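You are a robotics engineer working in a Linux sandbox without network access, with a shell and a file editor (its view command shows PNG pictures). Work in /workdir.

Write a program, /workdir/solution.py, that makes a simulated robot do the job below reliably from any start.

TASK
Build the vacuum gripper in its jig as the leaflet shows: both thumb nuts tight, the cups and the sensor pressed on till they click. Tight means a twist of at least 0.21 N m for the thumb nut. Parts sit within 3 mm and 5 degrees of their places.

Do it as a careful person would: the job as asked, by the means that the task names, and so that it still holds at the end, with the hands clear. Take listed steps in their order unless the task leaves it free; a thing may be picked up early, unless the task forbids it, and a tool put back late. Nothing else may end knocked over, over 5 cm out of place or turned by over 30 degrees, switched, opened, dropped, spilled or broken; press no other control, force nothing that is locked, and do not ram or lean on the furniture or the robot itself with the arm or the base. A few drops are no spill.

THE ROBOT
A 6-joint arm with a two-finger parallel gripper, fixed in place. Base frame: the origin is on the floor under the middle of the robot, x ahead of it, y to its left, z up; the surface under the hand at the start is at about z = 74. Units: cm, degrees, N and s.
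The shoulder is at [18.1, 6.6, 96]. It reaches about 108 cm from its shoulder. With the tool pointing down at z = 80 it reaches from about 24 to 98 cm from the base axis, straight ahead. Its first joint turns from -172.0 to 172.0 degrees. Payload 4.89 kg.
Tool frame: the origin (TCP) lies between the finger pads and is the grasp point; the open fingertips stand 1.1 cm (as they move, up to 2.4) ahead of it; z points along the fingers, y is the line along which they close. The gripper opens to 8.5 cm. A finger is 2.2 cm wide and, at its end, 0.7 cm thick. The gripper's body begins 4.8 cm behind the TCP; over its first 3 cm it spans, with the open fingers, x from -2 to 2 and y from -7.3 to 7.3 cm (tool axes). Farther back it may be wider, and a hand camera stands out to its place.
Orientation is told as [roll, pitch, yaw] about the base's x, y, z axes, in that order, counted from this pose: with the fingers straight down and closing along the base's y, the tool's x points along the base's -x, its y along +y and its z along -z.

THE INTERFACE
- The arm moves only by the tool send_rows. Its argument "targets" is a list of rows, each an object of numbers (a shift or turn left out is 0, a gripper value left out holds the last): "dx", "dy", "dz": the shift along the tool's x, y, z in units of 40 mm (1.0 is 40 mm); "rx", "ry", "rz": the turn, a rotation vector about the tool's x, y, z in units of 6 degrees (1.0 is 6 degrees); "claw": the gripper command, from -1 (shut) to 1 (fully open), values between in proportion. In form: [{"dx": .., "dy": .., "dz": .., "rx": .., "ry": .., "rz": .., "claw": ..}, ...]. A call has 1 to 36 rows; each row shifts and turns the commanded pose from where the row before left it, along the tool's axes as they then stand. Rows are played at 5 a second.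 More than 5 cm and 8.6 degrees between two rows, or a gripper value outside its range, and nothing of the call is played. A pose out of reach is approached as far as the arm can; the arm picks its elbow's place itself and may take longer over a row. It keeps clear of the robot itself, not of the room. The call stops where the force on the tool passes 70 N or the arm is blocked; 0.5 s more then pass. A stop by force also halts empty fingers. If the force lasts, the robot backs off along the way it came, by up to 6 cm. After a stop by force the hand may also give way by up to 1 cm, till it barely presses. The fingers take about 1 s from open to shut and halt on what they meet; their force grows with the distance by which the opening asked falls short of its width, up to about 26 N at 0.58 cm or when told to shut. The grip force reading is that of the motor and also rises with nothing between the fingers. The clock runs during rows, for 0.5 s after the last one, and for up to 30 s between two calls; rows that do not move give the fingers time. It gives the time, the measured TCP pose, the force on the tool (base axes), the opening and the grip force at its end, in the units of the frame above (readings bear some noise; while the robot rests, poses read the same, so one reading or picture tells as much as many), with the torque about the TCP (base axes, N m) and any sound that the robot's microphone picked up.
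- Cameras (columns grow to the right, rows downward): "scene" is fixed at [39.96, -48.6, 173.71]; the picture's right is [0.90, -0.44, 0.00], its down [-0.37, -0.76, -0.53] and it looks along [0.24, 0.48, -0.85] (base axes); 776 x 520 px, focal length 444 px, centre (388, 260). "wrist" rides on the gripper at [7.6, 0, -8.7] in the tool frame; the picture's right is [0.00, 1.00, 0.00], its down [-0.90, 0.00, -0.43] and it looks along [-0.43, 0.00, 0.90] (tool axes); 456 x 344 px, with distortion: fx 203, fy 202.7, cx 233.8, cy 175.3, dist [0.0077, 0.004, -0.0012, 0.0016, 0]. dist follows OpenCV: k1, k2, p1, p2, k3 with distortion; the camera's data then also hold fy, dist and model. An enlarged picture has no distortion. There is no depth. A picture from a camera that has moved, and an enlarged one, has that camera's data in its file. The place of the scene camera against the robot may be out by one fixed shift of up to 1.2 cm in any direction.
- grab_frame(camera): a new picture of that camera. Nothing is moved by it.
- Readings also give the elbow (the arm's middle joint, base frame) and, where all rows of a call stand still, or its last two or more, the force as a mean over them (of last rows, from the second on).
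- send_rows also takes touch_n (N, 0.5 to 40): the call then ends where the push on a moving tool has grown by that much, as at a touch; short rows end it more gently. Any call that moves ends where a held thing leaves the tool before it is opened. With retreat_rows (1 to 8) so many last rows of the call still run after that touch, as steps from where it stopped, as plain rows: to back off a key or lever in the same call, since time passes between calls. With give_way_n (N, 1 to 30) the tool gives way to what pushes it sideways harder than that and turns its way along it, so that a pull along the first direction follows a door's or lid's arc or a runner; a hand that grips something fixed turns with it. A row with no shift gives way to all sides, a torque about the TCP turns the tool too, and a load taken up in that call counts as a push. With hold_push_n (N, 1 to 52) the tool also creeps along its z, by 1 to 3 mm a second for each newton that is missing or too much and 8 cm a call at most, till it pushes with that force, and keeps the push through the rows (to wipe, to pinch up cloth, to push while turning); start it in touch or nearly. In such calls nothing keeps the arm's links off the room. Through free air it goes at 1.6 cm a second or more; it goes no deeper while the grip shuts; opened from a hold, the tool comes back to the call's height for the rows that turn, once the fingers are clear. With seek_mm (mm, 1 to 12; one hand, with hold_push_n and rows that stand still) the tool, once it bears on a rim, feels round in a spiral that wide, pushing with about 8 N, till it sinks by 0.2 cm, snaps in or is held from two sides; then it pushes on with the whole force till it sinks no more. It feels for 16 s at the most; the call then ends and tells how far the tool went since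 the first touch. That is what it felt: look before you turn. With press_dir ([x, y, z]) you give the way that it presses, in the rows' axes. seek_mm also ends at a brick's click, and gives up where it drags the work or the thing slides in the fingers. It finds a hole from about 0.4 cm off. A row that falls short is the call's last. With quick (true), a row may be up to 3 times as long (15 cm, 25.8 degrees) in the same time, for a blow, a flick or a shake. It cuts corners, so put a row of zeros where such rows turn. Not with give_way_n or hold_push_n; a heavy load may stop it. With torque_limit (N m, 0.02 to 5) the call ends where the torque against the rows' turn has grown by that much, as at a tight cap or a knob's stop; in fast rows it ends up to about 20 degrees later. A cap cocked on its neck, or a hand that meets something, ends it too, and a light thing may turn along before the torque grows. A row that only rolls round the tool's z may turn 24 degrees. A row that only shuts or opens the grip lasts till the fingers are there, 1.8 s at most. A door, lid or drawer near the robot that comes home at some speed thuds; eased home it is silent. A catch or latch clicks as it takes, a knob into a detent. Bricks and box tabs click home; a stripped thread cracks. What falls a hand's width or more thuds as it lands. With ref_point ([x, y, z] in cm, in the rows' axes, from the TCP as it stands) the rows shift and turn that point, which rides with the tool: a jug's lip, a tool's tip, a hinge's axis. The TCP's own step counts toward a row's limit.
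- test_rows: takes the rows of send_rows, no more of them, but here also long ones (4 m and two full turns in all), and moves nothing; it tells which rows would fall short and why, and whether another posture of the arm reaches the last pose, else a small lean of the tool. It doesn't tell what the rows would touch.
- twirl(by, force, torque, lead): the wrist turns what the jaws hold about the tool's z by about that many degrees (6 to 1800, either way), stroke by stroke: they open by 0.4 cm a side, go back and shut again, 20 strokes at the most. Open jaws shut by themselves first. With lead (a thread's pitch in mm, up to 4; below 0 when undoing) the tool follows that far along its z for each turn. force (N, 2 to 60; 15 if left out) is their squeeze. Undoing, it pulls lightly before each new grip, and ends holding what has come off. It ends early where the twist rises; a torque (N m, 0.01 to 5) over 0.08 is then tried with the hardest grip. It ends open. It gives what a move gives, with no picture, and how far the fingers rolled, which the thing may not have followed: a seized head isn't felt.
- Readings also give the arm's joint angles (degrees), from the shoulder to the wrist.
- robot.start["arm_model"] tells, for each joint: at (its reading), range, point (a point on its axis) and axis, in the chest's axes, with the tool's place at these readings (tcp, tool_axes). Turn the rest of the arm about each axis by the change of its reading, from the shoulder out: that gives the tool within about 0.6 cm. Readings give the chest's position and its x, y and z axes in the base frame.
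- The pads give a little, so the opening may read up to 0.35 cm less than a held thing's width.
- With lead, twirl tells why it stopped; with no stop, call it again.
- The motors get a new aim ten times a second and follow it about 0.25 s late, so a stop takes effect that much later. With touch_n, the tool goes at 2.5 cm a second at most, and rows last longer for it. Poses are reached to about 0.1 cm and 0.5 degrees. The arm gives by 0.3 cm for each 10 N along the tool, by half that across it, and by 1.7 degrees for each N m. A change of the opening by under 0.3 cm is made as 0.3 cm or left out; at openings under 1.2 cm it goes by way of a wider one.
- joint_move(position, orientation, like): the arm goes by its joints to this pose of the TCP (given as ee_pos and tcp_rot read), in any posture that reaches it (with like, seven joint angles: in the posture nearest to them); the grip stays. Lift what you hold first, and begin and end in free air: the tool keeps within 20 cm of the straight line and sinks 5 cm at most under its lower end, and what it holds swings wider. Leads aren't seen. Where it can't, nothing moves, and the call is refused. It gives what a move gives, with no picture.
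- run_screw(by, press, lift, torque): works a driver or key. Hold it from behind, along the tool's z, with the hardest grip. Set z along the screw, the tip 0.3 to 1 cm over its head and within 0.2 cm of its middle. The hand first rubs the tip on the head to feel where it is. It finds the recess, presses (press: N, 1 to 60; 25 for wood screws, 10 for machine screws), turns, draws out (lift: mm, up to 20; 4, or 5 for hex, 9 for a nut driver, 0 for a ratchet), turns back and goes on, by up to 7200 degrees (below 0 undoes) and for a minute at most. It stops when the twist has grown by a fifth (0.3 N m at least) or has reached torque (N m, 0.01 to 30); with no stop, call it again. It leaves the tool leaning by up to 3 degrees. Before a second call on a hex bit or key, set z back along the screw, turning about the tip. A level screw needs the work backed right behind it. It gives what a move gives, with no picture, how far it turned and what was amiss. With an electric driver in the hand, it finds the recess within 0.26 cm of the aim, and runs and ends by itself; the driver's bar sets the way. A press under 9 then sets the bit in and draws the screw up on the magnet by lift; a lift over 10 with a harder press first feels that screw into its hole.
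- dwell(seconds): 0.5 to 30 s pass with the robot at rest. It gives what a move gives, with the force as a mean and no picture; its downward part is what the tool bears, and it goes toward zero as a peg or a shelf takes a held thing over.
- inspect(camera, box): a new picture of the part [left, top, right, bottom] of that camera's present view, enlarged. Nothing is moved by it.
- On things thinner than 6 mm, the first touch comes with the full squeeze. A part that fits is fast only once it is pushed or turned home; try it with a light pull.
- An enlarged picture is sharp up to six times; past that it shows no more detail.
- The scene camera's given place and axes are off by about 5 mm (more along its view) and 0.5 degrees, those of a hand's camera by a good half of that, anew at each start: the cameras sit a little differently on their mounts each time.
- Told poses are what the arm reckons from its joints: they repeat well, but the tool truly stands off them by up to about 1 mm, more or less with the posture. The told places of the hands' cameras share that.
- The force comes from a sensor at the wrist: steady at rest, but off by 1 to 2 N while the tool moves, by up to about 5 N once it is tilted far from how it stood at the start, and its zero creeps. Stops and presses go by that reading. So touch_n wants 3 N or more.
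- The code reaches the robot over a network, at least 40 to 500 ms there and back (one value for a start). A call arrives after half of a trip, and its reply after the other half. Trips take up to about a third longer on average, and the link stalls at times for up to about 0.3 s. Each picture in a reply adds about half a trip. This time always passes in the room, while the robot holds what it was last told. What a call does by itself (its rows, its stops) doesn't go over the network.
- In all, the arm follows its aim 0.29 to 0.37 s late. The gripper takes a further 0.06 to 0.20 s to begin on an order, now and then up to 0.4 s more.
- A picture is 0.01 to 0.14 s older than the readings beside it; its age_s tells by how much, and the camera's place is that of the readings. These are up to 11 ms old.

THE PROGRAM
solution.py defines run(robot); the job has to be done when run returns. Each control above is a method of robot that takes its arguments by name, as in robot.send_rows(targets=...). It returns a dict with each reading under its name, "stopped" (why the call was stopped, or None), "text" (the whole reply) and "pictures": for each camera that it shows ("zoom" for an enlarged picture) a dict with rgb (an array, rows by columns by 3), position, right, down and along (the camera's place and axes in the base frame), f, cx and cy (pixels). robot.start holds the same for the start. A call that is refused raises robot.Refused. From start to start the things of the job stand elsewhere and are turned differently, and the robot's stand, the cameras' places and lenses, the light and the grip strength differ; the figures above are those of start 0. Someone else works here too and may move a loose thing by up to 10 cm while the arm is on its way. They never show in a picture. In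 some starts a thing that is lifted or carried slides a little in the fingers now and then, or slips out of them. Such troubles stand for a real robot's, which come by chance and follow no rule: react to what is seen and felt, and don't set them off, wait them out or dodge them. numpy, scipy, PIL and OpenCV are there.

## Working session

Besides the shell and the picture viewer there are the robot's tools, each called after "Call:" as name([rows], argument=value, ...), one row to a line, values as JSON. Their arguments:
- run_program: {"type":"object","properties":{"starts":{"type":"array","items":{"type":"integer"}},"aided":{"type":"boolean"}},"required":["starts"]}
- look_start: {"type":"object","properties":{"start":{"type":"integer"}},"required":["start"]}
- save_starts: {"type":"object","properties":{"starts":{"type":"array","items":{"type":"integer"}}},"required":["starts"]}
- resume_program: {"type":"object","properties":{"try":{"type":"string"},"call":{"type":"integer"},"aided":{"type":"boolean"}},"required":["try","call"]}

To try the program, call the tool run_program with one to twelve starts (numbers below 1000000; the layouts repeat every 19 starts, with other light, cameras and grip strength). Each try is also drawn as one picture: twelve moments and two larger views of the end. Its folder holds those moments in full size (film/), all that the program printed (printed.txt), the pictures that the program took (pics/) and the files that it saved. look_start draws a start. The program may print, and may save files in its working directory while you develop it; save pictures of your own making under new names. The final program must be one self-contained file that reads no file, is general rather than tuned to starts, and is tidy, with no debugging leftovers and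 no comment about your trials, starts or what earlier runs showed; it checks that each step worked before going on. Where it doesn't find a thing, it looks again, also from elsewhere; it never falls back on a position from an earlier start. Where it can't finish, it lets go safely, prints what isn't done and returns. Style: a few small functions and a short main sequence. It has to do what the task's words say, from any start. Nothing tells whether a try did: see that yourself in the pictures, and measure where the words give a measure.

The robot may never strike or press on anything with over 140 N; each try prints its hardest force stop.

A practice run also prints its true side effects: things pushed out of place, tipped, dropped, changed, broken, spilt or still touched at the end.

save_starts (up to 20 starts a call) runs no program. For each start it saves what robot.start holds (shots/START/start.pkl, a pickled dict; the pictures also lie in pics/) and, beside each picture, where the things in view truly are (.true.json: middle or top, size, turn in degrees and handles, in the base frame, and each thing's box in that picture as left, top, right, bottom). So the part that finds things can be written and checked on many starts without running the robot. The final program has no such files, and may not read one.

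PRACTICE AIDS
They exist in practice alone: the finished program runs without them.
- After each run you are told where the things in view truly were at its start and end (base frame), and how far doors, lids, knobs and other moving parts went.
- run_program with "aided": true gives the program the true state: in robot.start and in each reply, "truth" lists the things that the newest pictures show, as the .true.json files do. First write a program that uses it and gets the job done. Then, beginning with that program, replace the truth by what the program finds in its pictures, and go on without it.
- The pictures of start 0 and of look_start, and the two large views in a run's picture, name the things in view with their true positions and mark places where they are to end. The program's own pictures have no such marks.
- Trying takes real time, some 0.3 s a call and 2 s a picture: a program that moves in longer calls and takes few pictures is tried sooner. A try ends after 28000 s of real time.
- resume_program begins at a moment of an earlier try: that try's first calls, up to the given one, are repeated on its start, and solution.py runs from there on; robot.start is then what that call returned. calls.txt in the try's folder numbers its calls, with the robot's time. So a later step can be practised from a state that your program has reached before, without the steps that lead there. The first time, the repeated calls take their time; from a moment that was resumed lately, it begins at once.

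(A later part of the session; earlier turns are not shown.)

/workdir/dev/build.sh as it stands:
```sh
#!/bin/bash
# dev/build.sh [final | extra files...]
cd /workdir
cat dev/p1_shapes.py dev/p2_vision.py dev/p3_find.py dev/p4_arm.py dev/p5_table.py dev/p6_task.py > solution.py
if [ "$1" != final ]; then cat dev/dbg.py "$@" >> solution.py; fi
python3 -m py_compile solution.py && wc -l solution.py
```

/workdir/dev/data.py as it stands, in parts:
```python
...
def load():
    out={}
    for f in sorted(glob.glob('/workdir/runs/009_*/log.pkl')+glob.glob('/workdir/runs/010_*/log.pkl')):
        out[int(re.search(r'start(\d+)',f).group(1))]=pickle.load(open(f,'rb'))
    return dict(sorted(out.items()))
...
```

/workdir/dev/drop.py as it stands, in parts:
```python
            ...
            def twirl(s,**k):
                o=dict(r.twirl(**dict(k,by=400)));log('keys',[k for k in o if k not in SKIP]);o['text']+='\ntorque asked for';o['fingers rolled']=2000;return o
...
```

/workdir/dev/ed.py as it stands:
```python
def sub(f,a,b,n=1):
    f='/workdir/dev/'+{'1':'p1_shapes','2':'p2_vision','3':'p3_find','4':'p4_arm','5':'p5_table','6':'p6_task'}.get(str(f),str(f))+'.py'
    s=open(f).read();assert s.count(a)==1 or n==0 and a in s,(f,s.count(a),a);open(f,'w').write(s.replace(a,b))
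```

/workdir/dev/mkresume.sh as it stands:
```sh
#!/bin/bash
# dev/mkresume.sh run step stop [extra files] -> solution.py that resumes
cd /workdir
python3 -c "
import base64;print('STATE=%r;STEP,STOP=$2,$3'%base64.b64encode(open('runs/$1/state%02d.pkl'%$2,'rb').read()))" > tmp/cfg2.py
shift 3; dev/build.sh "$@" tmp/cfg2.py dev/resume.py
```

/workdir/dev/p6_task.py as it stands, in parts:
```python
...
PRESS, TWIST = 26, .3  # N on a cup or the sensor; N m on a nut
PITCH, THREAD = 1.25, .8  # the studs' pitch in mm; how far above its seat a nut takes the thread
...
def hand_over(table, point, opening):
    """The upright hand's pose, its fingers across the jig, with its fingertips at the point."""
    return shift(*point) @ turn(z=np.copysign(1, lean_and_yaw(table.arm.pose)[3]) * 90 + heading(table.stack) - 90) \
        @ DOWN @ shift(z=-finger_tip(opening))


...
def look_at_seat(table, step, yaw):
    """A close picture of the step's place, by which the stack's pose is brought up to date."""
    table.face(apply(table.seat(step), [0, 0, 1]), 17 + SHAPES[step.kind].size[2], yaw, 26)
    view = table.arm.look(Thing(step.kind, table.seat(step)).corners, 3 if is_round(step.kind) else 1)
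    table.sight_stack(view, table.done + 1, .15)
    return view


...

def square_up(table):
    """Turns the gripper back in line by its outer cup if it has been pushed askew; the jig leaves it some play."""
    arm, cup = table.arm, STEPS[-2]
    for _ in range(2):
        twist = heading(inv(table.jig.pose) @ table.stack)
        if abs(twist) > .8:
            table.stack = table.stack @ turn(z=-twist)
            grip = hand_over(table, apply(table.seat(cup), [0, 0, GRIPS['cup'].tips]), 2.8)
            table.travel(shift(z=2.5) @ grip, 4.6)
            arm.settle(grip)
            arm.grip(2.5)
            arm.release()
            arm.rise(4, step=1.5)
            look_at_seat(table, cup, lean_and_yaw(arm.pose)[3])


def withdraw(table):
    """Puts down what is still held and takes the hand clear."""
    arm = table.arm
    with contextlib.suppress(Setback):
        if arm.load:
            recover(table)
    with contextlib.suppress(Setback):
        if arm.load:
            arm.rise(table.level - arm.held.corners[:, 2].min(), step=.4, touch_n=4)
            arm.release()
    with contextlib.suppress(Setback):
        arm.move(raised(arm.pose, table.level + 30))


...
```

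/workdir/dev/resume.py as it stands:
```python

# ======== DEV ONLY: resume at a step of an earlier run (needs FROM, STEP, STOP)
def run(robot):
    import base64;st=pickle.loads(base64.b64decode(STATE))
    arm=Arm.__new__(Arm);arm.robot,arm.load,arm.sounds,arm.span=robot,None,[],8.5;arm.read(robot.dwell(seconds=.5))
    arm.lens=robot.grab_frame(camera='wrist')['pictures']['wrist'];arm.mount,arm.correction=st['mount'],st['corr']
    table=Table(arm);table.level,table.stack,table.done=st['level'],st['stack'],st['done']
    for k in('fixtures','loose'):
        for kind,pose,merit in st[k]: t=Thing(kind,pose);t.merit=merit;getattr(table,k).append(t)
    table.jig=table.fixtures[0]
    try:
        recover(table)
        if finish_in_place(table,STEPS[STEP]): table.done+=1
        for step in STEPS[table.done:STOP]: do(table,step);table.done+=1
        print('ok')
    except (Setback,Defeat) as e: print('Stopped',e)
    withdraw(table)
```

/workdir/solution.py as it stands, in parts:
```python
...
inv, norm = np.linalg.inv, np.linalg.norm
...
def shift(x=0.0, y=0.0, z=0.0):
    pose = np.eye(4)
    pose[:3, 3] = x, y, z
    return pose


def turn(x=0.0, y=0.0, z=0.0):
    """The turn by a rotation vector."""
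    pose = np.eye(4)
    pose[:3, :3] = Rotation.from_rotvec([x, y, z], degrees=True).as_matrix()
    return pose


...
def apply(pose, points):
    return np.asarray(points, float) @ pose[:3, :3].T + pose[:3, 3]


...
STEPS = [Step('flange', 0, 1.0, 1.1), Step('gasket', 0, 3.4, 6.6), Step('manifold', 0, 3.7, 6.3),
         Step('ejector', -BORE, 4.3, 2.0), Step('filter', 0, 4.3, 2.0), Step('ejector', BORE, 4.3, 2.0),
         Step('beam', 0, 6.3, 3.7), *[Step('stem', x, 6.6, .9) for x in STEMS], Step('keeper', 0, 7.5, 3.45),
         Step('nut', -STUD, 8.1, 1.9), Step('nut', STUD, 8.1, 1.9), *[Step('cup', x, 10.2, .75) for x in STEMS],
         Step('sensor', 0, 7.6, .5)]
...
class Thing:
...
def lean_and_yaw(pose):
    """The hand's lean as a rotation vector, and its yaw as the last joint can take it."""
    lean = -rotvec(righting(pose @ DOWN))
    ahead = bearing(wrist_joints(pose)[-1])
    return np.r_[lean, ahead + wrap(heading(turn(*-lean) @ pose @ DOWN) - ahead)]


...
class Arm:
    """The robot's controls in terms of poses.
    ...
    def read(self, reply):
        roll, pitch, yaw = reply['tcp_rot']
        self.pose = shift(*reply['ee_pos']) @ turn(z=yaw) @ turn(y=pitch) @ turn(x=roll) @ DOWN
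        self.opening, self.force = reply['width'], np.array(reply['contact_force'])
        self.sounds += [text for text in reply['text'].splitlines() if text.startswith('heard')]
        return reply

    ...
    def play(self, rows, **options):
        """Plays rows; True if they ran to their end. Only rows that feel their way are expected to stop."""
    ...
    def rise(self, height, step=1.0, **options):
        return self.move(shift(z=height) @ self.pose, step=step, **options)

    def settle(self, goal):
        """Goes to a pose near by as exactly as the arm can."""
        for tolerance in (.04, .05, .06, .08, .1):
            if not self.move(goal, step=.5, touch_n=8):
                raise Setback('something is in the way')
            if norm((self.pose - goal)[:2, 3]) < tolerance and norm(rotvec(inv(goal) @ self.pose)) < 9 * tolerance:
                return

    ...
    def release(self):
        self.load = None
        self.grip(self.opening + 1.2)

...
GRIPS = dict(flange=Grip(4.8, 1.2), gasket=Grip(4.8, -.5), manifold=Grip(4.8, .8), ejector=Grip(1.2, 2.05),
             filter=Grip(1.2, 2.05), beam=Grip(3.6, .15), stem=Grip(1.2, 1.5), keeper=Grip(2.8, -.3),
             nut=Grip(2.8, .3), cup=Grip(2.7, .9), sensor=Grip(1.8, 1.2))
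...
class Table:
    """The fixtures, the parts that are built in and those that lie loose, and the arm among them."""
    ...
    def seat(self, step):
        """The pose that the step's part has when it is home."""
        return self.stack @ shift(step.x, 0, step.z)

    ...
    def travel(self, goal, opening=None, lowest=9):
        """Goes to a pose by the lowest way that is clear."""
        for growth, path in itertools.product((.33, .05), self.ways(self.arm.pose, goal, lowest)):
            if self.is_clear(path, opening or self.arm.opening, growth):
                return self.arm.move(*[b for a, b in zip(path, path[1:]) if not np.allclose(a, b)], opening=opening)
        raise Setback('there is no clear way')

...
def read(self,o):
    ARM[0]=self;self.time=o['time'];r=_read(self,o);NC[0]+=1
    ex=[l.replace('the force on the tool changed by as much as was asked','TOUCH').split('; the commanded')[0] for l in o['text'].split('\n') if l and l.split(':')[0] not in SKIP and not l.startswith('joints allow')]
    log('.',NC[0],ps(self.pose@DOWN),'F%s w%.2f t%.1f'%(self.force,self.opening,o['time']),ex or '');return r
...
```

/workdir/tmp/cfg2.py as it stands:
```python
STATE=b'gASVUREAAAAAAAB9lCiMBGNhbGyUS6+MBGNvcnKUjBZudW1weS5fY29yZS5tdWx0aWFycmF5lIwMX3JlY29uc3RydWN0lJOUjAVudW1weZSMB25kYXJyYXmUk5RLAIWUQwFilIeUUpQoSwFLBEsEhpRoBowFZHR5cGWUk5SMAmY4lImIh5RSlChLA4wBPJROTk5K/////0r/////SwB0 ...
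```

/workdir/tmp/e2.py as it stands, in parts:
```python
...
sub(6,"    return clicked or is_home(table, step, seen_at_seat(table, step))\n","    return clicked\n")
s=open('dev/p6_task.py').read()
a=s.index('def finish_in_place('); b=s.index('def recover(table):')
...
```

```bash
cd /workdir; cat > tmp/e.py <<'E'
p=open('dev/p6_task.py').read()
a=p.index("def square_up(table):");b=p.index("def withdraw(table):")
p=p[:a]+'''def square_up(table):
    """Brings the gripper back in line by an outer cup if it has been pushed askew; the jig leaves it some play."""
    arm = table.arm
    for _ in range(3):
        askew = {cup: (inv(table.jig.pose) @ table.seat(cup))[1, 3] for cup in (STEPS[-5], STEPS[-2])}
        cup = max(askew, key=lambda cup: abs(askew[cup]))
        if abs(askew[cup]) < .18:
            return
        table.stack = table.stack @ shift(y=-askew[cup] / 2) @ turn(z=-np.degrees(askew[cup] / cup.x / 2))
        grip = hand_over(table, apply(table.seat(cup), [0, 0, GRIPS['cup'].tips]), 2.8)
        table.travel(shift(z=2.5) @ grip, 4.6)
        arm.settle(grip)
        arm.grip(2.5)
        arm.release()
        arm.rise(4, step=1.5)
        look_at_seat(table, cup, lean_and_yaw(arm.pose)[3])


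'''+p[b:]
open('dev/p6_task.py','w').write(p)
E
python3 tmp/e.py
cat > tmp/nutcheck.py <<'E'

def run(robot):
    import base64;st=pickle.loads(base64.b64decode(STATE))
    arm=Arm.__new__(Arm);arm.robot,arm.load,arm.sounds,arm.span=robot,None,[],8.5;arm.read(robot.dwell(seconds=.5))
    arm.lens=robot.grab_frame(camera='wrist')['pictures']['wrist'];arm.mount,arm.correction=st['mount'],st['corr']
    table=Table(arm);table.level,table.stack,table.done=st['level'],st['stack'],st['done']
    for k in('fixtures','loose'):
        for kind,pose,merit in st[k]: t=Thing(kind,pose);t.merit=merit;getattr(table,k).append(t)
    table.jig=table.fixtures[0]
    for step in STEPS[12:14]:
        grip=hand_over(table,apply(table.seat(step),[0,0,.3]),2.8)
        table.travel(shift(z=3)@grip,4);arm.settle(grip);arm.grip(0)
        t0=robot.dwell(seconds=.5)['wrist_torque'][2];out=[]
        for k in range(14):
            r=robot.send_rows(targets=[dict(rz=1/6),{},{}]);arm.read(r);out.append((round(r['tcp_rot'][2],1),round(r['wrist_torque'][2]-t0,3)))
            if abs(r['wrist_torque'][2]-t0)>.26: break
        print(step,out)
        arm.grip(4);arm.rise(4)
E
python3 -c "
import pickle;print(pickle.load(open('/workdir/runs/021_start70/state14.pkl','rb'))['call'])"; dev/mkresume.sh 021_start70 14 14; cat tmp/nutcheck.py >> solution.py; grep -n -B3 -A3 "twirl" runs/021_start70/calls.txt | tail -12 | cut -c1-120; grep "twist" runs/021_start70/log.txt | cut -c1-330
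```

```text
326
1608 solution.py
299-299 693.5 s send_rows
300-300 693.7 s inspect
--
318-318 722.8 s send_rows
319-319 723.9 s send_rows
320-320 725.0 s send_rows
321:321 793.8 s twirl
322:322 857.9 s twirl
323:323 883.9 s twirl
324-324 885.4 s send_rows
325-325 886.5 s send_rows
326-326 886.7 s inspect
  . 297 (82.01 -1.57 85.20|-0.3 0.7 -78.7) F[ 0.7 -1.1  0. ] w3.92 t690.7 ['fingers rolled: 139.0', 'strokes: 3', 'stopped: the twist at the wrist rose to the torque asked for']
  . 323 (81.98 5.33 85.20|0.7 0.0 -84.0) F[ 0.6 -1.4  0.5] w3.92 t883.9 ['fingers rolled: 139.0', 'strokes: 3', 'stopped: the twist at the wrist rose to the torque asked for']
```

Call:
resume_program(try="021_start70", call=326)

```text
start 70: the program ran to its end; ended at 923 s after 26 calls; force stops 0; side effects: none; picture: runs/022_start70/film.png
truly, at the start (base frame, cm): arm flange middle [66.0, 5.2, 78.5], turned -86.0 degrees; flat gasket middle [77.7, 38.2, 75.2], turned -91.0 degrees; vacuum manifold middle [83.0, 25.1, 75.3], turned -102.0 degrees; gripper beam middle [92.0, 23.8, 74.6], turned -86.0 degrees; keeper strip middle [92.2, -19.8, 75.3], turned -87.0 degrees; ejector cartridge middle [77.9, -39.2, 75.6], turned -91.0 degrees; filter cartridge middle [86.5, -40.8, 75.6], turned 179.0 degrees; ejector cartridge middle [58.3, -9.0, 75.6], turned -74.0 degrees; cup stem middle [60.1, -4.4, 76.2], turned 96.0 degrees; cup stem middle [84.1, -13.5, 76.2], turned 83.0 degrees; cup stem middle [72.0, -14.7, 76.2], turned 150.0 degrees; cup stem middle [68.5, -10.5, 76.2], turned 19.0 degrees; thumb nut middle [69.7, 17.6, 74.7], turned -25.0 degrees; thumb nut middle [66.7, 27.4, 74.7], turned -14.0 degrees; suction cup middle [55.7, -38.7, 75.2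], turned -73.0 degrees; suction cup middle [60.1, 2.6, 75.2], turned 74.0 degrees
truly, at the end (base frame, cm): arm flange middle [82.0, 2.0, 79.5], turned -90.0 degrees; flat gasket middle [82.0, 2.0, 77.6], turned -90.0 degrees; vacuum manifold middle [82.0, 2.0, 79.0], turned -90.0 degrees; gripper beam middle [82.0, 2.0, 80.9], turned -90.0 degrees; keeper strip middle [82.0, 2.0, 81.8], turned -90.0 degrees; filter cartridge middle [82.0, 1.9, 79.9], turned -92.0 degrees; cup stem middle [82.0, -10.1, 82.8], turned -175.0 degrees; cup stem middle [82.0, 14.0, 82.8], turned 67.0 degrees; cup stem middle [82.0, -6.3, 82.8], turned -121.0 degrees; cup stem middle [82.0, 10.1, 82.8], turned 109.0 degrees; thumb nut middle [82.0, -1.4, 82.8], turned 30.0 degrees; thumb nut middle [82.0, 5.4, 82.8], turned 24.0 degrees; suction cup middle [55.7, -38.7, 75.2], turned -73.0 degrees; suction cup middle [60.1, 2.6, 75.2], turned 74.0 degrees; suction cup middle [73.0, -30.9, 75.2], turned -42.0 degrees; suction cup middle [64.7, -17.8, 75.2], turned -152.0 degrees
Step(kind='nut', x=-3.4, z=8.1, entry=1.9) [(-90.0, 0.17), (-91.1, 0.2), (-92.2, 0.27)]
Step(kind='nut', x=3.4, z=8.1, entry=1.9) [(-90.1, 0.14), (-91.1, 0.19), (-92.0, 0.24), (-93.0, 0.28)]
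```

```bash
cd /workdir; sed -i 's/for k in range(14):/for k in range(24):/; s/dict(rz=1\/6),{},{}/dict(rz=(1 if k<8 else 3)\/6),{},{}/; s/>\.26: break/>.5: break/' tmp/nutcheck.py; dev/mkresume.sh 021_start70 14 14; cat tmp/nutcheck.py >> solution.py
```

```text
1608 solution.py
```

Call:
resume_program(try="021_start70", call=326)

```text
start 70: the program ran to its end; ended at 982 s after 64 calls; force stops 0; side effects: none; picture: runs/023_start70/film.png
truly, at the start (base frame, cm): arm flange middle [66.0, 5.2, 78.5], turned -86.0 degrees; flat gasket middle [77.7, 38.2, 75.2], turned -91.0 degrees; vacuum manifold middle [83.0, 25.1, 75.3], turned -102.0 degrees; gripper beam middle [92.0, 23.8, 74.6], turned -86.0 degrees; keeper strip middle [92.2, -19.8, 75.3], turned -87.0 degrees; ejector cartridge middle [77.9, -39.2, 75.6], turned -91.0 degrees; filter cartridge middle [86.5, -40.8, 75.6], turned 179.0 degrees; ejector cartridge middle [58.3, -9.0, 75.6], turned -74.0 degrees; cup stem middle [60.1, -4.4, 76.2], turned 96.0 degrees; cup stem middle [84.1, -13.5, 76.2], turned 83.0 degrees; cup stem middle [72.0, -14.7, 76.2], turned 150.0 degrees; cup stem middle [68.5, -10.5, 76.2], turned 19.0 degrees; thumb nut middle [69.7, 17.6, 74.7], turned -25.0 degrees; thumb nut middle [66.7, 27.4, 74.7], turned -14.0 degrees; suction cup middle [55.7, -38.7, 75.2], turned -73.0 degrees; suction cup middle [60.1, 2.6, 75.2], turned 74.0 degrees
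truly, at the end (base frame, cm): arm flange middle [82.0, 2.0, 79.5], turned -91.0 degrees; flat gasket middle [82.0, 2.0, 77.6], turned -90.0 degrees; vacuum manifold middle [82.0, 2.0, 79.0], turned -91.0 degrees; gripper beam middle [82.0, 2.0, 80.9], turned -90.0 degrees; keeper strip middle [82.0, 2.0, 81.8], turned -90.0 degrees; filter cartridge middle [82.0, 1.9, 79.9], turned -92.0 degrees; cup stem middle [82.0, -10.1, 82.8], turned -175.0 degrees; cup stem middle [82.1, 14.0, 82.8], turned 67.0 degrees; cup stem middle [82.0, -6.3, 82.8], turned -121.0 degrees; cup stem middle [82.1, 10.1, 82.8], turned 109.0 degrees; thumb nut middle [82.0, -1.4, 82.8], turned 17.0 degrees; thumb nut middle [82.0, 5.4, 82.8], turned 17.0 degrees; suction cup middle [55.7, -38.7, 75.2], turned -73.0 degrees; suction cup middle [60.1, 2.6, 75.2], turned 74.0 degrees; suction cup middle [73.0, -30.9, 75.2], turned -42.0 degrees; suction cup middle [64.7, -17.8, 75.2], turned -152.0 degrees
Step(kind='nut', x=-3.4, z=8.1, entry=1.9) [(-90.1, 0.32), (-91.2, 0.28), (-91.9, 0.32), (-93.0, 0.32), (-94.0, 0.3), (-95.1, 0.3), (-96.1, 0.34), (-97.1, 0.33), (-100.0, 0.33), (-103.2, 0.29), (-106.1, 0.26), (-109.3, 0.22), (-112.3, 0.2), (-115.1, 0.19), (-118.4, 0.13), (-121.5, 0.06), (-124.6, 0.0), (-127.4, -0.03), (-130.7, -0.13), (-133.3, 0.2), (-135.8, 0.45), (-138.7, 0.43), (-141.6, 0.49), (-144.7, 0.45)]
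Step(kind='nut', x=3.4, z=8.1, entry=1.9) [(-89.8, 0.22), (-90.8, 0.23), (-91.7, 0.21), (-92.9, 0.29), (-93.8, 0.23), (-94.7, 0.34), (-95.8, 0.3), (-96.7, 0.29), (-99.8, 0.27), (-102.9, 0.25), (-106.0, 0.22), (-109.1, 0.19), (-112.1, 0.15), (-115.2, 0.11), (-118.0, 0.08), (-121.4, 0.06), (-124.5, -0.04), (-127.5, -0.06), (-130.6, -0.13), (-133.9, -0.18), (-136.9, -0.25), (-139.2, 0.06), (-141.9, 0.26), (-144.7, 0.32)]
```

```bash
cd /workdir; grep -c heard runs/023_start70/log.txt; python3 - <<'E'
p=open('tmp/nutcheck.py').read()
a=p.index("    for step in STEPS[12:14]:")
p=p[:a]+'''    def ang(step):
        T=robot.grab_frame(camera='wrist')['truth'];c=table.seat(step)[:2,3]
        n=[x for x in T if 'nut' in x['name'] and norm(np.array(x['centre'][:2])-c)<1];b=[x for x in T if 'keeper' in x['name']]
        return (n[0]['yaw'] if n else None,b[0]['yaw'] if b else None)
    for step in STEPS[12:14]:
        grip=hand_over(table,apply(table.seat(step),[0,0,.3]),2.8)
        table.travel(shift(z=3)@grip,4);arm.settle(grip)
        t0=robot.dwell(seconds=.5)['wrist_torque'][2];out=[ang(step)]
        arm.grip(0)
        out.append((round(robot.dwell(seconds=.5)['wrist_torque'][2]-t0,2),arm.opening,*ang(step)))
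        for k in range(12):
            r=robot.send_rows(targets=[dict(rz=1/6),{},{}]);arm.read(r);out.append((round(r['tcp_rot'][2],1),round(r['wrist_torque'][2]-t0,2),arm.opening,*ang(step)))
        print(step,out)
        arm.grip(4)
        for tq in (.3,.4,.5):
            r=robot.twirl(by=180,force=20,torque=tq,lead=1.25);arm.read(r);print(tq,r['fingers rolled'],r['stopped'],[l for l in r['text'].split('\\n') if 'heard' in l],ang(step))
        arm.rise(4)
'''
open('tmp/nutcheck.py','w').write(p)
E
dev/mkresume.sh 021_start70 14 14; cat tmp/nutcheck.py >> solution.py
```

```text
0
1608 solution.py
```

Call:
resume_program(try="021_start70", call=326, aided=true)

```text
start 70: the program ran to its end; ended at 1067 s after 85 calls; force stops 0; side effects: none; picture: runs/024_start70/film.png
truly, at the start (base frame, cm): arm flange middle [66.0, 5.2, 78.5], turned -86.0 degrees; flat gasket middle [77.7, 38.2, 75.2], turned -91.0 degrees; vacuum manifold middle [83.0, 25.1, 75.3], turned -102.0 degrees; gripper beam middle [92.0, 23.8, 74.6], turned -86.0 degrees; keeper strip middle [92.2, -19.8, 75.3], turned -87.0 degrees; ejector cartridge middle [77.9, -39.2, 75.6], turned -91.0 degrees; filter cartridge middle [86.5, -40.8, 75.6], turned 179.0 degrees; ejector cartridge middle [58.3, -9.0, 75.6], turned -74.0 degrees; cup stem middle [60.1, -4.4, 76.2], turned 96.0 degrees; cup stem middle [84.1, -13.5, 76.2], turned 83.0 degrees; cup stem middle [72.0, -14.7, 76.2], turned 150.0 degrees; cup stem middle [68.5, -10.5, 76.2], turned 19.0 degrees; thumb nut middle [69.7, 17.6, 74.7], turned -25.0 degrees; thumb nut middle [66.7, 27.4, 74.7], turned -14.0 degrees; suction cup middle [55.7, -38.7, 75.2], turned -73.0 degrees; suction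 cup middle [60.1, 2.6, 75.2], turned 74.0 degrees
truly, at the end (base frame, cm): arm flange middle [82.0, 2.0, 79.5], turned -91.0 degrees; flat gasket middle [82.0, 2.0, 77.6], turned -90.0 degrees; vacuum manifold middle [82.0, 2.0, 79.0], turned -91.0 degrees; gripper beam middle [82.0, 2.0, 80.9], turned -90.0 degrees; keeper strip middle [82.0, 2.0, 81.8], turned -90.0 degrees; filter cartridge middle [82.0, 2.0, 79.9], turned -92.0 degrees; cup stem middle [82.0, -10.0, 82.8], turned -175.0 degrees; cup stem middle [82.1, 14.0, 82.8], turned 67.0 degrees; cup stem middle [82.0, -6.2, 82.8], turned -121.0 degrees; cup stem middle [82.1, 10.2, 82.8], turned 109.0 degrees; thumb nut middle [82.0, -1.4, 82.8], turned 16.0 degrees; thumb nut middle [82.0, 5.4, 82.8], turned 15.0 degrees; suction cup middle [55.7, -38.7, 75.2], turned -73.0 degrees; suction cup middle [60.1, 2.6, 75.2], turned 74.0 degrees; suction cup middle [73.0, -30.9, 75.2], turned -42.0 degrees; suction cup middle [64.7, -17.8, 75.2], turned -152.0 degrees
Step(kind='nut', x=-3.4, z=8.1, entry=1.9) [(32.0, -89.0), (0.0, 2.72, 32.0, -89.0), (-90.0, 0.3, 2.72, 32.0, -89.0), (-91.2, 0.25, 2.72, 30.0, -90.0), (-91.9, 0.35, 2.72, 30.0, -90.0), (-93.2, 0.3, 2.72, 28.0, -90.0), (-93.9, 0.36, 2.72, 28.0, -90.0), (-95.0, 0.31, 2.72, 27.0, -90.0), (-96.1, 0.34, 2.72, 26.0, -90.0), (-96.8, 0.35, 2.72, 26.0, -90.0), (-98.0, 0.31, 2.72, 25.0, -90.0), (-99.1, 0.32, 2.72, 25.0, -90.0), (-100.2, 0.28, 2.76, 24.0, -90.0), (-100.9, 0.33, 2.76, 24.0, -90.0)]
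0.3 0.0 the twist at the wrist rose to the torque asked for [] (24.0, -90.0)
0.4 41.0 the twist at the wrist rose to the torque asked for [] (17.0, -90.0)
0.5 132.0 the twist at the wrist rose to the torque asked for [] (16.0, -90.0)
Step(kind='nut', x=3.4, z=8.1, entry=1.9) [(27.0, -90.0), (0.13, 2.64, 27.0, -90.0), (-89.6, 0.31, 2.64, 26.0, -90.0), (-90.8, 0.37, 2.64, 25.0, -90.0), (-91.8, 0.38, 2.64, 24.0, -90.0), (-92.8, 0.41, 2.64, 23.0, -90.0), (-93.8, 0.44, 2.64, 22.0, -90.0), (-94.8, 0.42, 2.64, 21.0, -90.0), (-95.8, 0.45, 2.64, 20.0, -90.0), (-96.8, 0.43, 2.64, 20.0, -90.0), (-97.7, 0.44, 2.64, 19.0, -90.0), (-98.6, 0.44, 2.64, 18.0, -90.0), (-99.6, 0.46, 2.64, 18.0, -90.0), (-100.6, 0.43, 2.64, 17.0, -90.0)]
0.3 0.0 the twist at the wrist rose to the torque asked for [] (17.0, -90.0)
0.4 50.0 the twist at the wrist rose to the torque asked for [] (16.0, -90.0)
0.5 0.0 the twist at the wrist rose to the torque asked for [] (15.0, -90.0)
```

```bash
cd /workdir; cat > tmp/e.py <<'E'
import sys;sys.path.insert(0,'dev')
from ed import sub
sub(6,"""        if 'torque asked for' in reply['text']:
""","""        if 'torque asked for' in reply['text']:
            arm.read(arm.robot.twirl(by=90, force=20, torque=TWIST + .08, lead=PITCH))
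""")
E
python3 tmp/e.py; dev/build.sh
```

```text
1591 solution.py
```

Call:
run_program(starts=[94,93,87,91,83,81,78,84])

```text
start 94: the program ran to its end; ended at 1211 s after 490 calls; force stops 0; side effects: none; picture: runs/025_start94/film.png
truly, at the start (base frame, cm): arm flange middle [70.9, 55.0, 78.5], turned -163.0 degrees; flat gasket middle [73.3, 42.8, 75.2], turned -86.0 degrees; vacuum manifold middle [52.5, 20.3, 75.3], turned 93.0 degrees; gripper beam middle [83.0, 38.8, 74.6], turned 96.0 degrees; keeper strip middle [86.6, -19.5, 75.3], turned -95.0 degrees; ejector cartridge middle [94.7, -21.9, 75.6], turned -91.0 degrees; filter cartridge middle [68.1, -31.6, 75.6], turned -16.0 degrees; ejector cartridge middle [83.8, -37.6, 75.6], turned 52.0 degrees; cup stem middle [60.7, 23.0, 76.2], turned -75.0 degrees; cup stem middle [91.1, 4.9, 76.2], turned -147.0 degrees; cup stem middle [67.9, -6.6, 76.2], turned -32.0 degrees; cup stem middle [57.2, -6.4, 76.2], turned 97.0 degrees; thumb nut middle [65.8, 25.4, 74.7], turned -29.0 degrees; suction cup middle [69.0, -13.7, 75.2], turned -177.0 degrees; suction cup middle [64.1, 7.9, 75.2], turned -140.0 degrees; suction cup middle [57.2, -22.3, 75.2], turned 132.0 degrees
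truly, at the end (base frame, cm): arm flange middle [77.0, 7.0, 79.5], turned -90.0 degrees; flat gasket middle [77.0, 6.9, 77.6], turned -91.0 degrees; vacuum manifold middle [77.0, 7.0, 79.0], turned 89.0 degrees; gripper beam middle [77.0, 7.0, 80.9], turned 90.0 degrees; keeper strip middle [77.0, 7.0, 81.8], turned -90.0 degrees; cup stem middle [77.0, -1.2, 82.8], turned 13.0 degrees; cup stem middle [77.1, 19.1, 82.8], turned -59.0 degrees; cup stem middle [77.1, 15.2, 82.8], turned 59.0 degrees; cup stem middle [77.0, -5.0, 82.8], turned -173.0 degrees; thumb nut middle [77.0, 10.4, 82.8], turned -114.0 degrees; thumb nut middle [77.0, 3.6, 82.8], turned 25.0 degrees; suction cup middle [77.1, 15.2, 85.4], turned -87.0 degrees; suction cup middle [77.0, -1.2, 85.4], turned -51.0 degrees; suction cup middle [77.0, -5.0, 85.4], turned -138.0 degrees; suction cup middle [77.1, 19.1, 85.4], turned 54.0 degrees; part sensor middle [77.0, 7.0, 83.2], turned 97.0 degrees
Trying again: the beam slipped.
The gripper is built.

start 93: the program ran to its end; ended at 1039 s after 473 calls; force stops 0; side effects: none; picture: runs/025_start93/film.png
truly, at the start (base frame, cm): arm flange middle [53.8, 26.4, 78.5], turned -25.0 degrees; flat gasket middle [73.0, 43.5, 75.2], turned -90.0 degrees; vacuum manifold middle [76.6, 30.8, 75.3], turned -99.0 degrees; gripper beam middle [87.3, 33.5, 74.6], turned -86.0 degrees; keeper strip middle [88.2, -15.1, 75.3], turned -89.0 degrees; ejector cartridge middle [92.8, -14.2, 75.6], turned 84.0 degrees; filter cartridge middle [76.7, -39.6, 75.6], turned -158.0 degrees; ejector cartridge middle [83.5, -22.3, 75.6], turned -141.0 degrees; cup stem middle [54.9, -29.3, 76.2], turned 135.0 degrees; cup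 stem middle [68.7, -10.9, 76.2], turned -81.0 degrees; cup stem middle [64.8, 1.5, 76.2], turned -116.0 degrees; cup stem middle [64.5, -3.3, 76.2], turned -117.0 degrees; thumb nut middle [65.2, 11.5, 74.7], turned -50.0 degrees; thumb nut middle [102.0, 29.2, 74.7], turned -110.0 degrees; suction cup middle [52.8, -20.5, 75.2], turned 112.0 degrees; suction cup middle [69.2, 6.3, 75.2], turned -99.0 degrees
truly, at the end (base frame, cm): arm flange middle [77.0, 7.0, 79.5], turned -90.0 degrees; vacuum manifold middle [77.0, 7.0, 79.0], turned -90.0 degrees; gripper beam middle [77.0, 7.0, 80.9], turned -89.0 degrees; keeper strip middle [77.0, 6.9, 81.8], turned -89.0 degrees; cup stem middle [77.1, -1.2, 82.8], turned -134.0 degrees; cup stem middle [77.2, -5.1, 82.8], turned 10.0 degrees; cup stem middle [76.9, 15.2, 82.8], turned -65.0 degrees; cup stem middle [76.9, 18.9, 82.8], turned -27.0 degrees; thumb nut middle [77.0, 3.6, 82.8], turned 3.0 degrees; thumb nut middle [77.0, 10.4, 82.8], turned -58.0 degrees; suction cup middle [76.9, 15.2, 85.4], turned -158.0 degrees; suction cup middle [77.2, -5.1, 85.4], turned -8.0 degrees; suction cup middle [77.1, -1.2, 85.4], turned -70.0 degrees; suction cup middle [76.9, 18.9, 85.4], turned 102.0 degrees; part sensor middle [77.0, 6.9, 83.2], turned -105.0 degrees; leaflet middle [105.6, -2.6, 87.3], turned -89.0 degrees
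Trying again: the manifold is not where it was.
Trying again: the keeper is not where it was.
The gripper is built.

start 87: the program ran to its end; ended at 1160 s after 496 calls; force stops 0; side effects: none; picture: runs/025_start87/film.png
truly, at the start (base frame, cm): arm flange middle [77.4, 2.8, 78.5], turned -161.0 degrees; flat gasket middle [83.0, 43.5, 75.2], turned -90.0 degrees; vacuum manifold middle [72.1, 24.7, 75.3], turned -156.0 degrees; gripper beam middle [94.4, 34.2, 74.6], turned -70.0 degrees; keeper strip middle [98.0, -13.5, 75.3], turned -90.0 degrees; ejector cartridge middle [73.8, -26.9, 75.6], turned 121.0 degrees; filter cartridge middle [86.7, -33.2, 75.6], turned -50.0 degrees; ejector cartridge middle [65.2, -9.0, 75.6], turned 91.0 degrees; cup stem middle [72.5, -4.0, 76.2], turned 49.0 degrees; cup stem middle [62.0, -22.6, 76.2], turned -179.0 degrees; cup stem middle [88.2, -8.4, 76.2], turned -166.0 degrees; cup stem middle [71.0, -14.2, 76.2], turned 163.0 degrees; thumb nut middle [66.3, 4.3, 74.7], turned -82.0 degrees; thumb nut middle [70.3, 33.1, 74.7], turned 111.0 degrees; suction cup middle [59.1, -16.4, 75.2], turned 106.0 degrees; suction cup middle [63.7, 10.9, 75.2], turned -149.0 degrees
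truly, at the end (base frame, cm): arm flange middle [87.0, 7.0, 79.5], turned -90.0 degrees; flat gasket middle [87.0, 6.9, 77.6], turned -91.0 degrees; vacuum manifold middle [87.0, 7.0, 79.0], turned -90.0 degrees; gripper beam middle [87.0, 6.9, 80.9], turned -90.0 degrees; keeper strip middle [87.0, 6.9, 81.8], turned -90.0 degrees; cup stem middle [87.0, -5.1, 82.8], turned 139.0 degrees; cup stem middle [87.1, 15.1, 82.8], turned -89.0 degrees; cup stem middle [87.1, 18.9, 82.8], turned -176.0 degrees; cup stem middle [87.0, -1.3, 82.8], turned -108.0 degrees; thumb nut middle [87.0, 10.4, 82.8], turned -28.0 degrees; thumb nut middle [87.0, 3.6, 82.8], turned 159.0 degrees; suction cup middle [87.0, -1.3, 85.4], turned -165.0 degrees; suction cup middle [87.1, 15.1, 85.4], turned -59.0 degrees; suction cup middle [87.1, 18.9, 85.4], turned 151.0 degrees; suction cup middle [87.0, -5.1, 85.4], turned 91.0 degrees; part sensor middle [87.0, 6.9, 83.2], turned 19.0 degrees
Trying again: the beam is not where it was.
Trying again: there is no room to put the keeper down.
Trying again: there is no room to put the keeper down.
Trying again: there is no room to put the keeper down.
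Trying again: there is no room to put the keeper down.
Trying again: there is no room to put the keeper down.
The gripper is built.

start 91: the program ran to its end; ended at 1016 s after 458 calls; force stops 0; side effects: none; picture: runs/025_start91/film.png
truly, at the start (base frame, cm): arm flange middle [60.7, 30.4, 78.5], turned -109.0 degrees; flat gasket middle [73.3, 34.1, 75.2], turned -97.0 degrees; vacuum manifold middle [64.0, 18.0, 75.3], turned 170.0 degrees; gripper beam middle [87.3, 19.1, 74.6], turned -84.0 degrees; keeper strip middle [89.4, -22.2, 75.3], turned -93.0 degrees; ejector cartridge middle [86.7, -45.0, 75.6], turned 115.0 degrees; filter cartridge middle [69.8, -20.0, 75.6], turned 57.0 degrees; ejector cartridge middle [85.6, -3.1, 75.6], turned 159.0 degrees; cup stem middle [66.3, -1.5, 76.2], turned -43.0 degrees; cup stem middle [65.1, -18.7, 76.2], turned -21.0 degrees; cup stem middle [74.7, -44.5, 76.2], turned 156.0 degrees; cup stem middle [68.5, -6.4, 76.2], turned -174.0 degrees; thumb nut middle [64.9, 4.5, 74.7], turned 148.0 degrees; thumb nut middle [97.4, 28.7, 74.7], turned 88.0 degrees; suction cup middle [67.5, -31.4, 75.2], turned 55.0 degrees; suction cup middle [51.7, -21.9, 75.2], turned -64.0 degrees
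truly, at the end (base frame, cm): arm flange middle [77.0, -3.0, 79.5], turned -90.0 degrees; flat gasket middle [77.0, -3.0, 77.6], turned -91.0 degrees; vacuum manifold middle [77.0, -3.0, 79.0], turned -91.0 degrees; gripper beam middle [77.0, -3.0, 80.9], turned -90.0 degrees; keeper strip middle [77.0, -2.9, 81.8], turned -91.0 degrees; cup stem middle [77.0, 9.0, 82.8], turned 49.0 degrees; cup stem middle [77.0, -11.2, 82.8], turned 71.0 degrees; cup stem middle [77.0, -15.0, 82.8], turned -114.0 degrees; cup stem middle [77.0, 5.2, 82.8], turned 110.0 degrees; thumb nut middle [77.0, -6.4, 83.2], turned 93.0 degrees; thumb nut middle [77.0, 0.4, 82.8], turned 142.0 degrees; suction cup middle [77.0, 5.2, 85.4], turned -5.0 degrees; suction cup middle [77.0, -15.0, 85.4], turned 26.0 degrees; suction cup middle [77.0, 9.0, 85.4], turned 102.0 degrees; suction cup middle [77.0, -11.2, 85.4], turned 63.0 degrees; part sensor middle [77.0, -2.9, 83.2], turned -177.0 degrees
The gripper is built.

start 83: the program ran to its end; ended at 1332 s after 532 calls; force stops 0; side effects: none; picture: runs/025_start83/film.png
truly, at the start (base frame, cm): arm flange middle [66.9, 18.9, 78.5], turned -103.0 degrees; flat gasket middle [68.0, 33.5, 75.2], turned -90.0 degrees; vacuum manifold middle [56.3, 6.1, 75.3], turned 168.0 degrees; gripper beam middle [88.1, 30.4, 74.6], turned 1.0 degrees; keeper strip middle [85.7, -25.2, 75.0], turned -94.0 degrees; ejector cartridge middle [69.7, -19.8, 74.8], turned 155.0 degrees; filter cartridge middle [64.9, -39.4, 75.6], turned 104.0 degrees; ejector cartridge middle [62.7, -31.6, 75.6], turned 85.0 degrees; cup stem middle [85.3, 11.3, 76.2], turned 40.0 degrees; cup stem middle [80.7, -11.8, 76.2],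 turned 0.0 degrees; cup stem middle [60.3, -4.2, 76.2], turned -14.0 degrees; cup stem middle [87.5, 5.3, 76.2], turned -136.0 degrees; thumb nut middle [85.0, 38.0, 74.7], turned -26.0 degrees; thumb nut middle [61.3, 40.9, 74.7], turned -136.0 degrees; suction cup middle [56.0, -17.9, 75.2], turned 168.0 degrees; suction cup middle [58.4, -8.0, 75.2], turned 180.0 degrees
truly, at the end (base frame, cm): arm flange middle [72.0, -3.0, 79.5], turned -90.0 degrees; flat gasket middle [72.0, -3.0, 77.6], turned -90.0 degrees; vacuum manifold middle [72.0, -2.9, 79.0], turned 91.0 degrees; gripper beam middle [72.0, -2.9, 80.9], turned 91.0 degrees; keeper strip middle [72.0, -3.0, 81.8], turned -89.0 degrees; cup stem middle [72.2, -14.9, 82.8], turned 130.0 degrees; cup stem middle [71.8, 5.2, 82.8], turned 91.0 degrees; cup stem middle [71.7, 9.0, 82.8], turned 41.0 degrees; cup stem middle [72.1, -11.2, 82.8], turned -44.0 degrees; thumb nut middle [72.0, -6.4, 82.8], turned 32.0 degrees; thumb nut middle [72.0, 0.4, 82.8], turned -90.0 degrees; suction cup middle [72.2, -14.9, 85.4], turned -101.0 degrees; suction cup middle [71.8, 5.2, 85.4], turned -89.0 degrees; suction cup middle [71.7, 9.0, 85.4], turned -94.0 degrees; suction cup middle [72.1, -11.2, 85.4], turned -153.0 degrees; part sensor middle [72.0, -3.0, 83.2], turned 85.0 degrees
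Trying again: the cup is not where it was.
The gripper is built.

start 81: the program ran to its end; ended at 1057 s after 489 calls; force stops 0; side effects: none; picture: runs/025_start81/film.png
truly, at the start (base frame, cm): arm flange middle [83.9, 52.1, 78.5], turned 127.0 degrees; flat gasket middle [72.9, 48.1, 75.2], turned -85.0 degrees; vacuum manifold middle [89.2, 41.5, 75.3], turned 171.0 degrees; gripper beam middle [88.9, 20.6, 74.6], turned -83.0 degrees; keeper strip middle [88.0, -8.5, 75.3], turned -90.0 degrees; ejector cartridge middle [99.0, -14.1, 75.6], turned -32.0 degrees; filter cartridge middle [63.7, 14.7, 75.6], turned -76.0 degrees; ejector cartridge middle [70.5, -5.0, 75.6], turned -16.0 degrees; cup stem middle [76.9, -22.2, 76.2], turned -21.0 degrees; cup stem middle [92.9, -15.4, 76.2], turned 10.0 degrees; cup stem middle [77.1, -13.5, 76.2], turned -51.0 degrees; cup stem middle [53.2, -3.8, 76.2], turned 37.0 degrees; thumb nut middle [66.6, 20.8, 74.7], turned -161.0 degrees; thumb nut middle [58.8, 31.2, 74.7], turned -28.0 degrees; suction cup middle [64.1, 2.4, 75.2], turned 43.0 degrees; suction cup middle [50.5, -17.2, 75.2], turned 107.0 degrees
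truly, at the end (base frame, cm): arm flange middle [77.0, 12.0, 79.5], turned 90.0 degrees; flat gasket middle [77.1, 12.0, 77.6], turned -90.0 degrees; vacuum manifold middle [77.1, 12.0, 79.0], turned -89.0 degrees; gripper beam middle [77.0, 12.0, 80.9], turned -89.0 degrees; keeper strip middle [77.0, 12.0, 81.8], turned -90.0 degrees; cup stem middle [76.9, 20.2, 82.8], turned 169.0 degrees; cup stem middle [77.1, 3.8, 82.8], turned 102.0 degrees; cup stem middle [76.8, 24.0, 82.8], turned 34.0 degrees; thumb nut middle [77.0, 15.4, 82.8], turned -113.0 degrees; thumb nut middle [77.0, 8.6, 82.8], turned 30.0 degrees; suction cup middle [76.8, 24.0, 85.4], turned 119.0 degrees; suction cup middle [77.1, 3.8, 85.4], turned -163.0 degrees; suction cup middle [76.9, 20.2, 85.4], turned -180.0 degrees; suction cup middle [77.1, 0.0, 85.4], turned 144.0 degrees; part sensor middle [77.0, 12.0, 83.2], turned 112.0 degrees; leaflet middle [104.9, 14.7, 87.3], turned -91.0 degrees
Trying again: the stem slipped.
The gripper is built.

start 78: the program ran to its end; ended at 1122 s after 472 calls; force stops 0; side effects: none; picture: runs/025_start78/film.png
truly, at the start (base frame, cm): arm flange middle [53.0, -1.5, 78.5], turned 167.0 degrees; flat gasket middle [63.0, 18.5, 75.2], turned -90.0 degrees; vacuum manifold middle [67.6, 4.7, 75.3], turned -41.0 degrees; gripper beam middle [79.4, 8.9, 74.6], turned 92.0 degrees; keeper strip middle [80.0, -38.4, 75.3], turned -87.0 degrees; ejector cartridge middle [57.8, -34.9, 75.6], turned 23.0 degrees; filter cartridge middle [73.4, -27.0, 75.6], turned 135.0 degrees; ejector cartridge middle [46.7, -36.8, 75.6], turned -47.0 degrees; cup stem middle [46.5, -41.3, 76.2], turned -68.0 degrees; cup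 stem middle [59.3, -65.2, 76.2], turned -88.0 degrees; cup stem middle [82.5, -20.3, 76.2], turned -45.0 degrees; cup stem middle [45.6, -20.1, 76.2], turned 37.0 degrees; thumb nut middle [82.4, 29.2, 74.7], turned -57.0 degrees; thumb nut middle [67.9, 29.3, 74.7], turned 140.0 degrees; suction cup middle [74.4, -62.7, 75.2], turned 35.0 degrees; suction cup middle [57.5, -12.2, 75.2], turned -63.0 degrees
truly, at the end (base frame, cm): arm flange middle [67.0, -18.0, 79.5], turned 90.0 degrees; flat gasket middle [67.1, -18.1, 77.6], turned -90.0 degrees; vacuum manifold middle [67.0, -18.0, 79.0], turned -91.0 degrees; gripper beam middle [67.1, -18.0, 80.9], turned 90.0 degrees; keeper strip middle [67.1, -18.1, 81.8], turned -90.0 degrees; cup stem middle [67.0, -30.0, 82.8], turned 21.0 degrees; cup stem middle [67.1, -9.8, 82.8], turned 14.0 degrees; cup stem middle [67.1, -6.0, 82.8], turned 118.0 degrees; cup stem middle [67.1, -26.2, 82.8], turned 124.0 degrees; thumb nut middle [67.0, -21.4, 82.8], turned -11.0 degrees; thumb nut middle [67.0, -14.6, 82.8], turned -177.0 degrees; suction cup middle [67.1, -6.0, 85.4], turned 124.0 degrees; suction cup middle [67.0, -30.0, 85.4], turned 27.0 degrees; suction cup middle [67.1, -9.8, 85.4], turned 134.0 degrees; suction cup middle [67.1, -26.2, 85.4], turned 86.0 degrees; part sensor middle [67.1, -18.1, 83.2], turned -38.0 degrees
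Trying again: the stem slipped.
The gripper is built.

start 84: the program ran to its end; ended at 1282 s after 497 calls; force stops 0; side effects: none; picture: runs/025_start84/film.png
truly, at the start (base frame, cm): arm flange middle [59.7, 17.5, 78.5], turned 34.0 degrees; flat gasket middle [67.6, 29.3, 75.2], turned -90.0 degrees; vacuum manifold middle [58.3, -11.1, 75.3], turned 95.0 degrees; gripper beam middle [85.4, 7.3, 74.6], turned 86.0 degrees; keeper strip middle [84.1, -28.6, 75.3], turned -93.0 degrees; ejector cartridge middle [49.7, -41.8, 75.6], turned -38.0 degrees; filter cartridge middle [57.7, -21.6, 75.6], turned -67.0 degrees; ejector cartridge middle [52.4, -15.1, 75.6], turned 21.0 degrees; cup stem middle [50.1, -3.5, 76.2], turned -71.0 degrees; cup stem middle [84.4, -11.4, 76.2], turned 18.0 degrees; cup stem middle [49.2, -20.5, 76.2], turned -86.0 degrees; cup stem middle [55.2, -37.2, 76.2], turned 46.0 degrees; thumb nut middle [60.5, 8.6, 74.7], turned 94.0 degrees; thumb nut middle [94.3, 32.1, 74.7], turned 79.0 degrees; suction cup middle [73.4, -53.0, 75.2], turned -11.0 degrees; suction cup middle [72.1, -48.1, 75.2], turned 179.0 degrees
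truly, at the end (base frame, cm): arm flange middle [72.0, -8.0, 79.5], turned 90.0 degrees; flat gasket middle [72.0, -8.0, 77.6], turned -89.0 degrees; vacuum manifold middle [72.0, -8.0, 79.0], turned 91.0 degrees; gripper beam middle [72.0, -8.0, 80.9], turned 91.0 degrees; keeper strip middle [72.1, -8.1, 81.8], turned -90.0 degrees; cup stem middle [72.2, -20.0, 82.8], turned 20.0 degrees; cup stem middle [72.0, 4.0, 82.8], turned -33.0 degrees; cup stem middle [72.2, -16.2, 82.8], turned 5.0 degrees; cup stem middle [71.9, 0.2, 82.8], turned 137.0 degrees; thumb nut middle [72.0, -11.4, 82.8], turned 144.0 degrees; thumb nut middle [72.0, -4.6, 82.8], turned 143.0 degrees; suction cup middle [72.2, -20.0, 85.4], turned -71.0 degrees; suction cup middle [72.2, -16.2, 85.4], turned -90.0 degrees; suction cup middle [71.9, 0.2, 85.4], turned -134.0 degrees; suction cup middle [72.0, 4.0, 85.4], turned 120.0 degrees; part sensor middle [72.1, -8.1, 83.2], turned -37.0 degrees
Trying again: the nut is not where it was.
The gripper is built.
```

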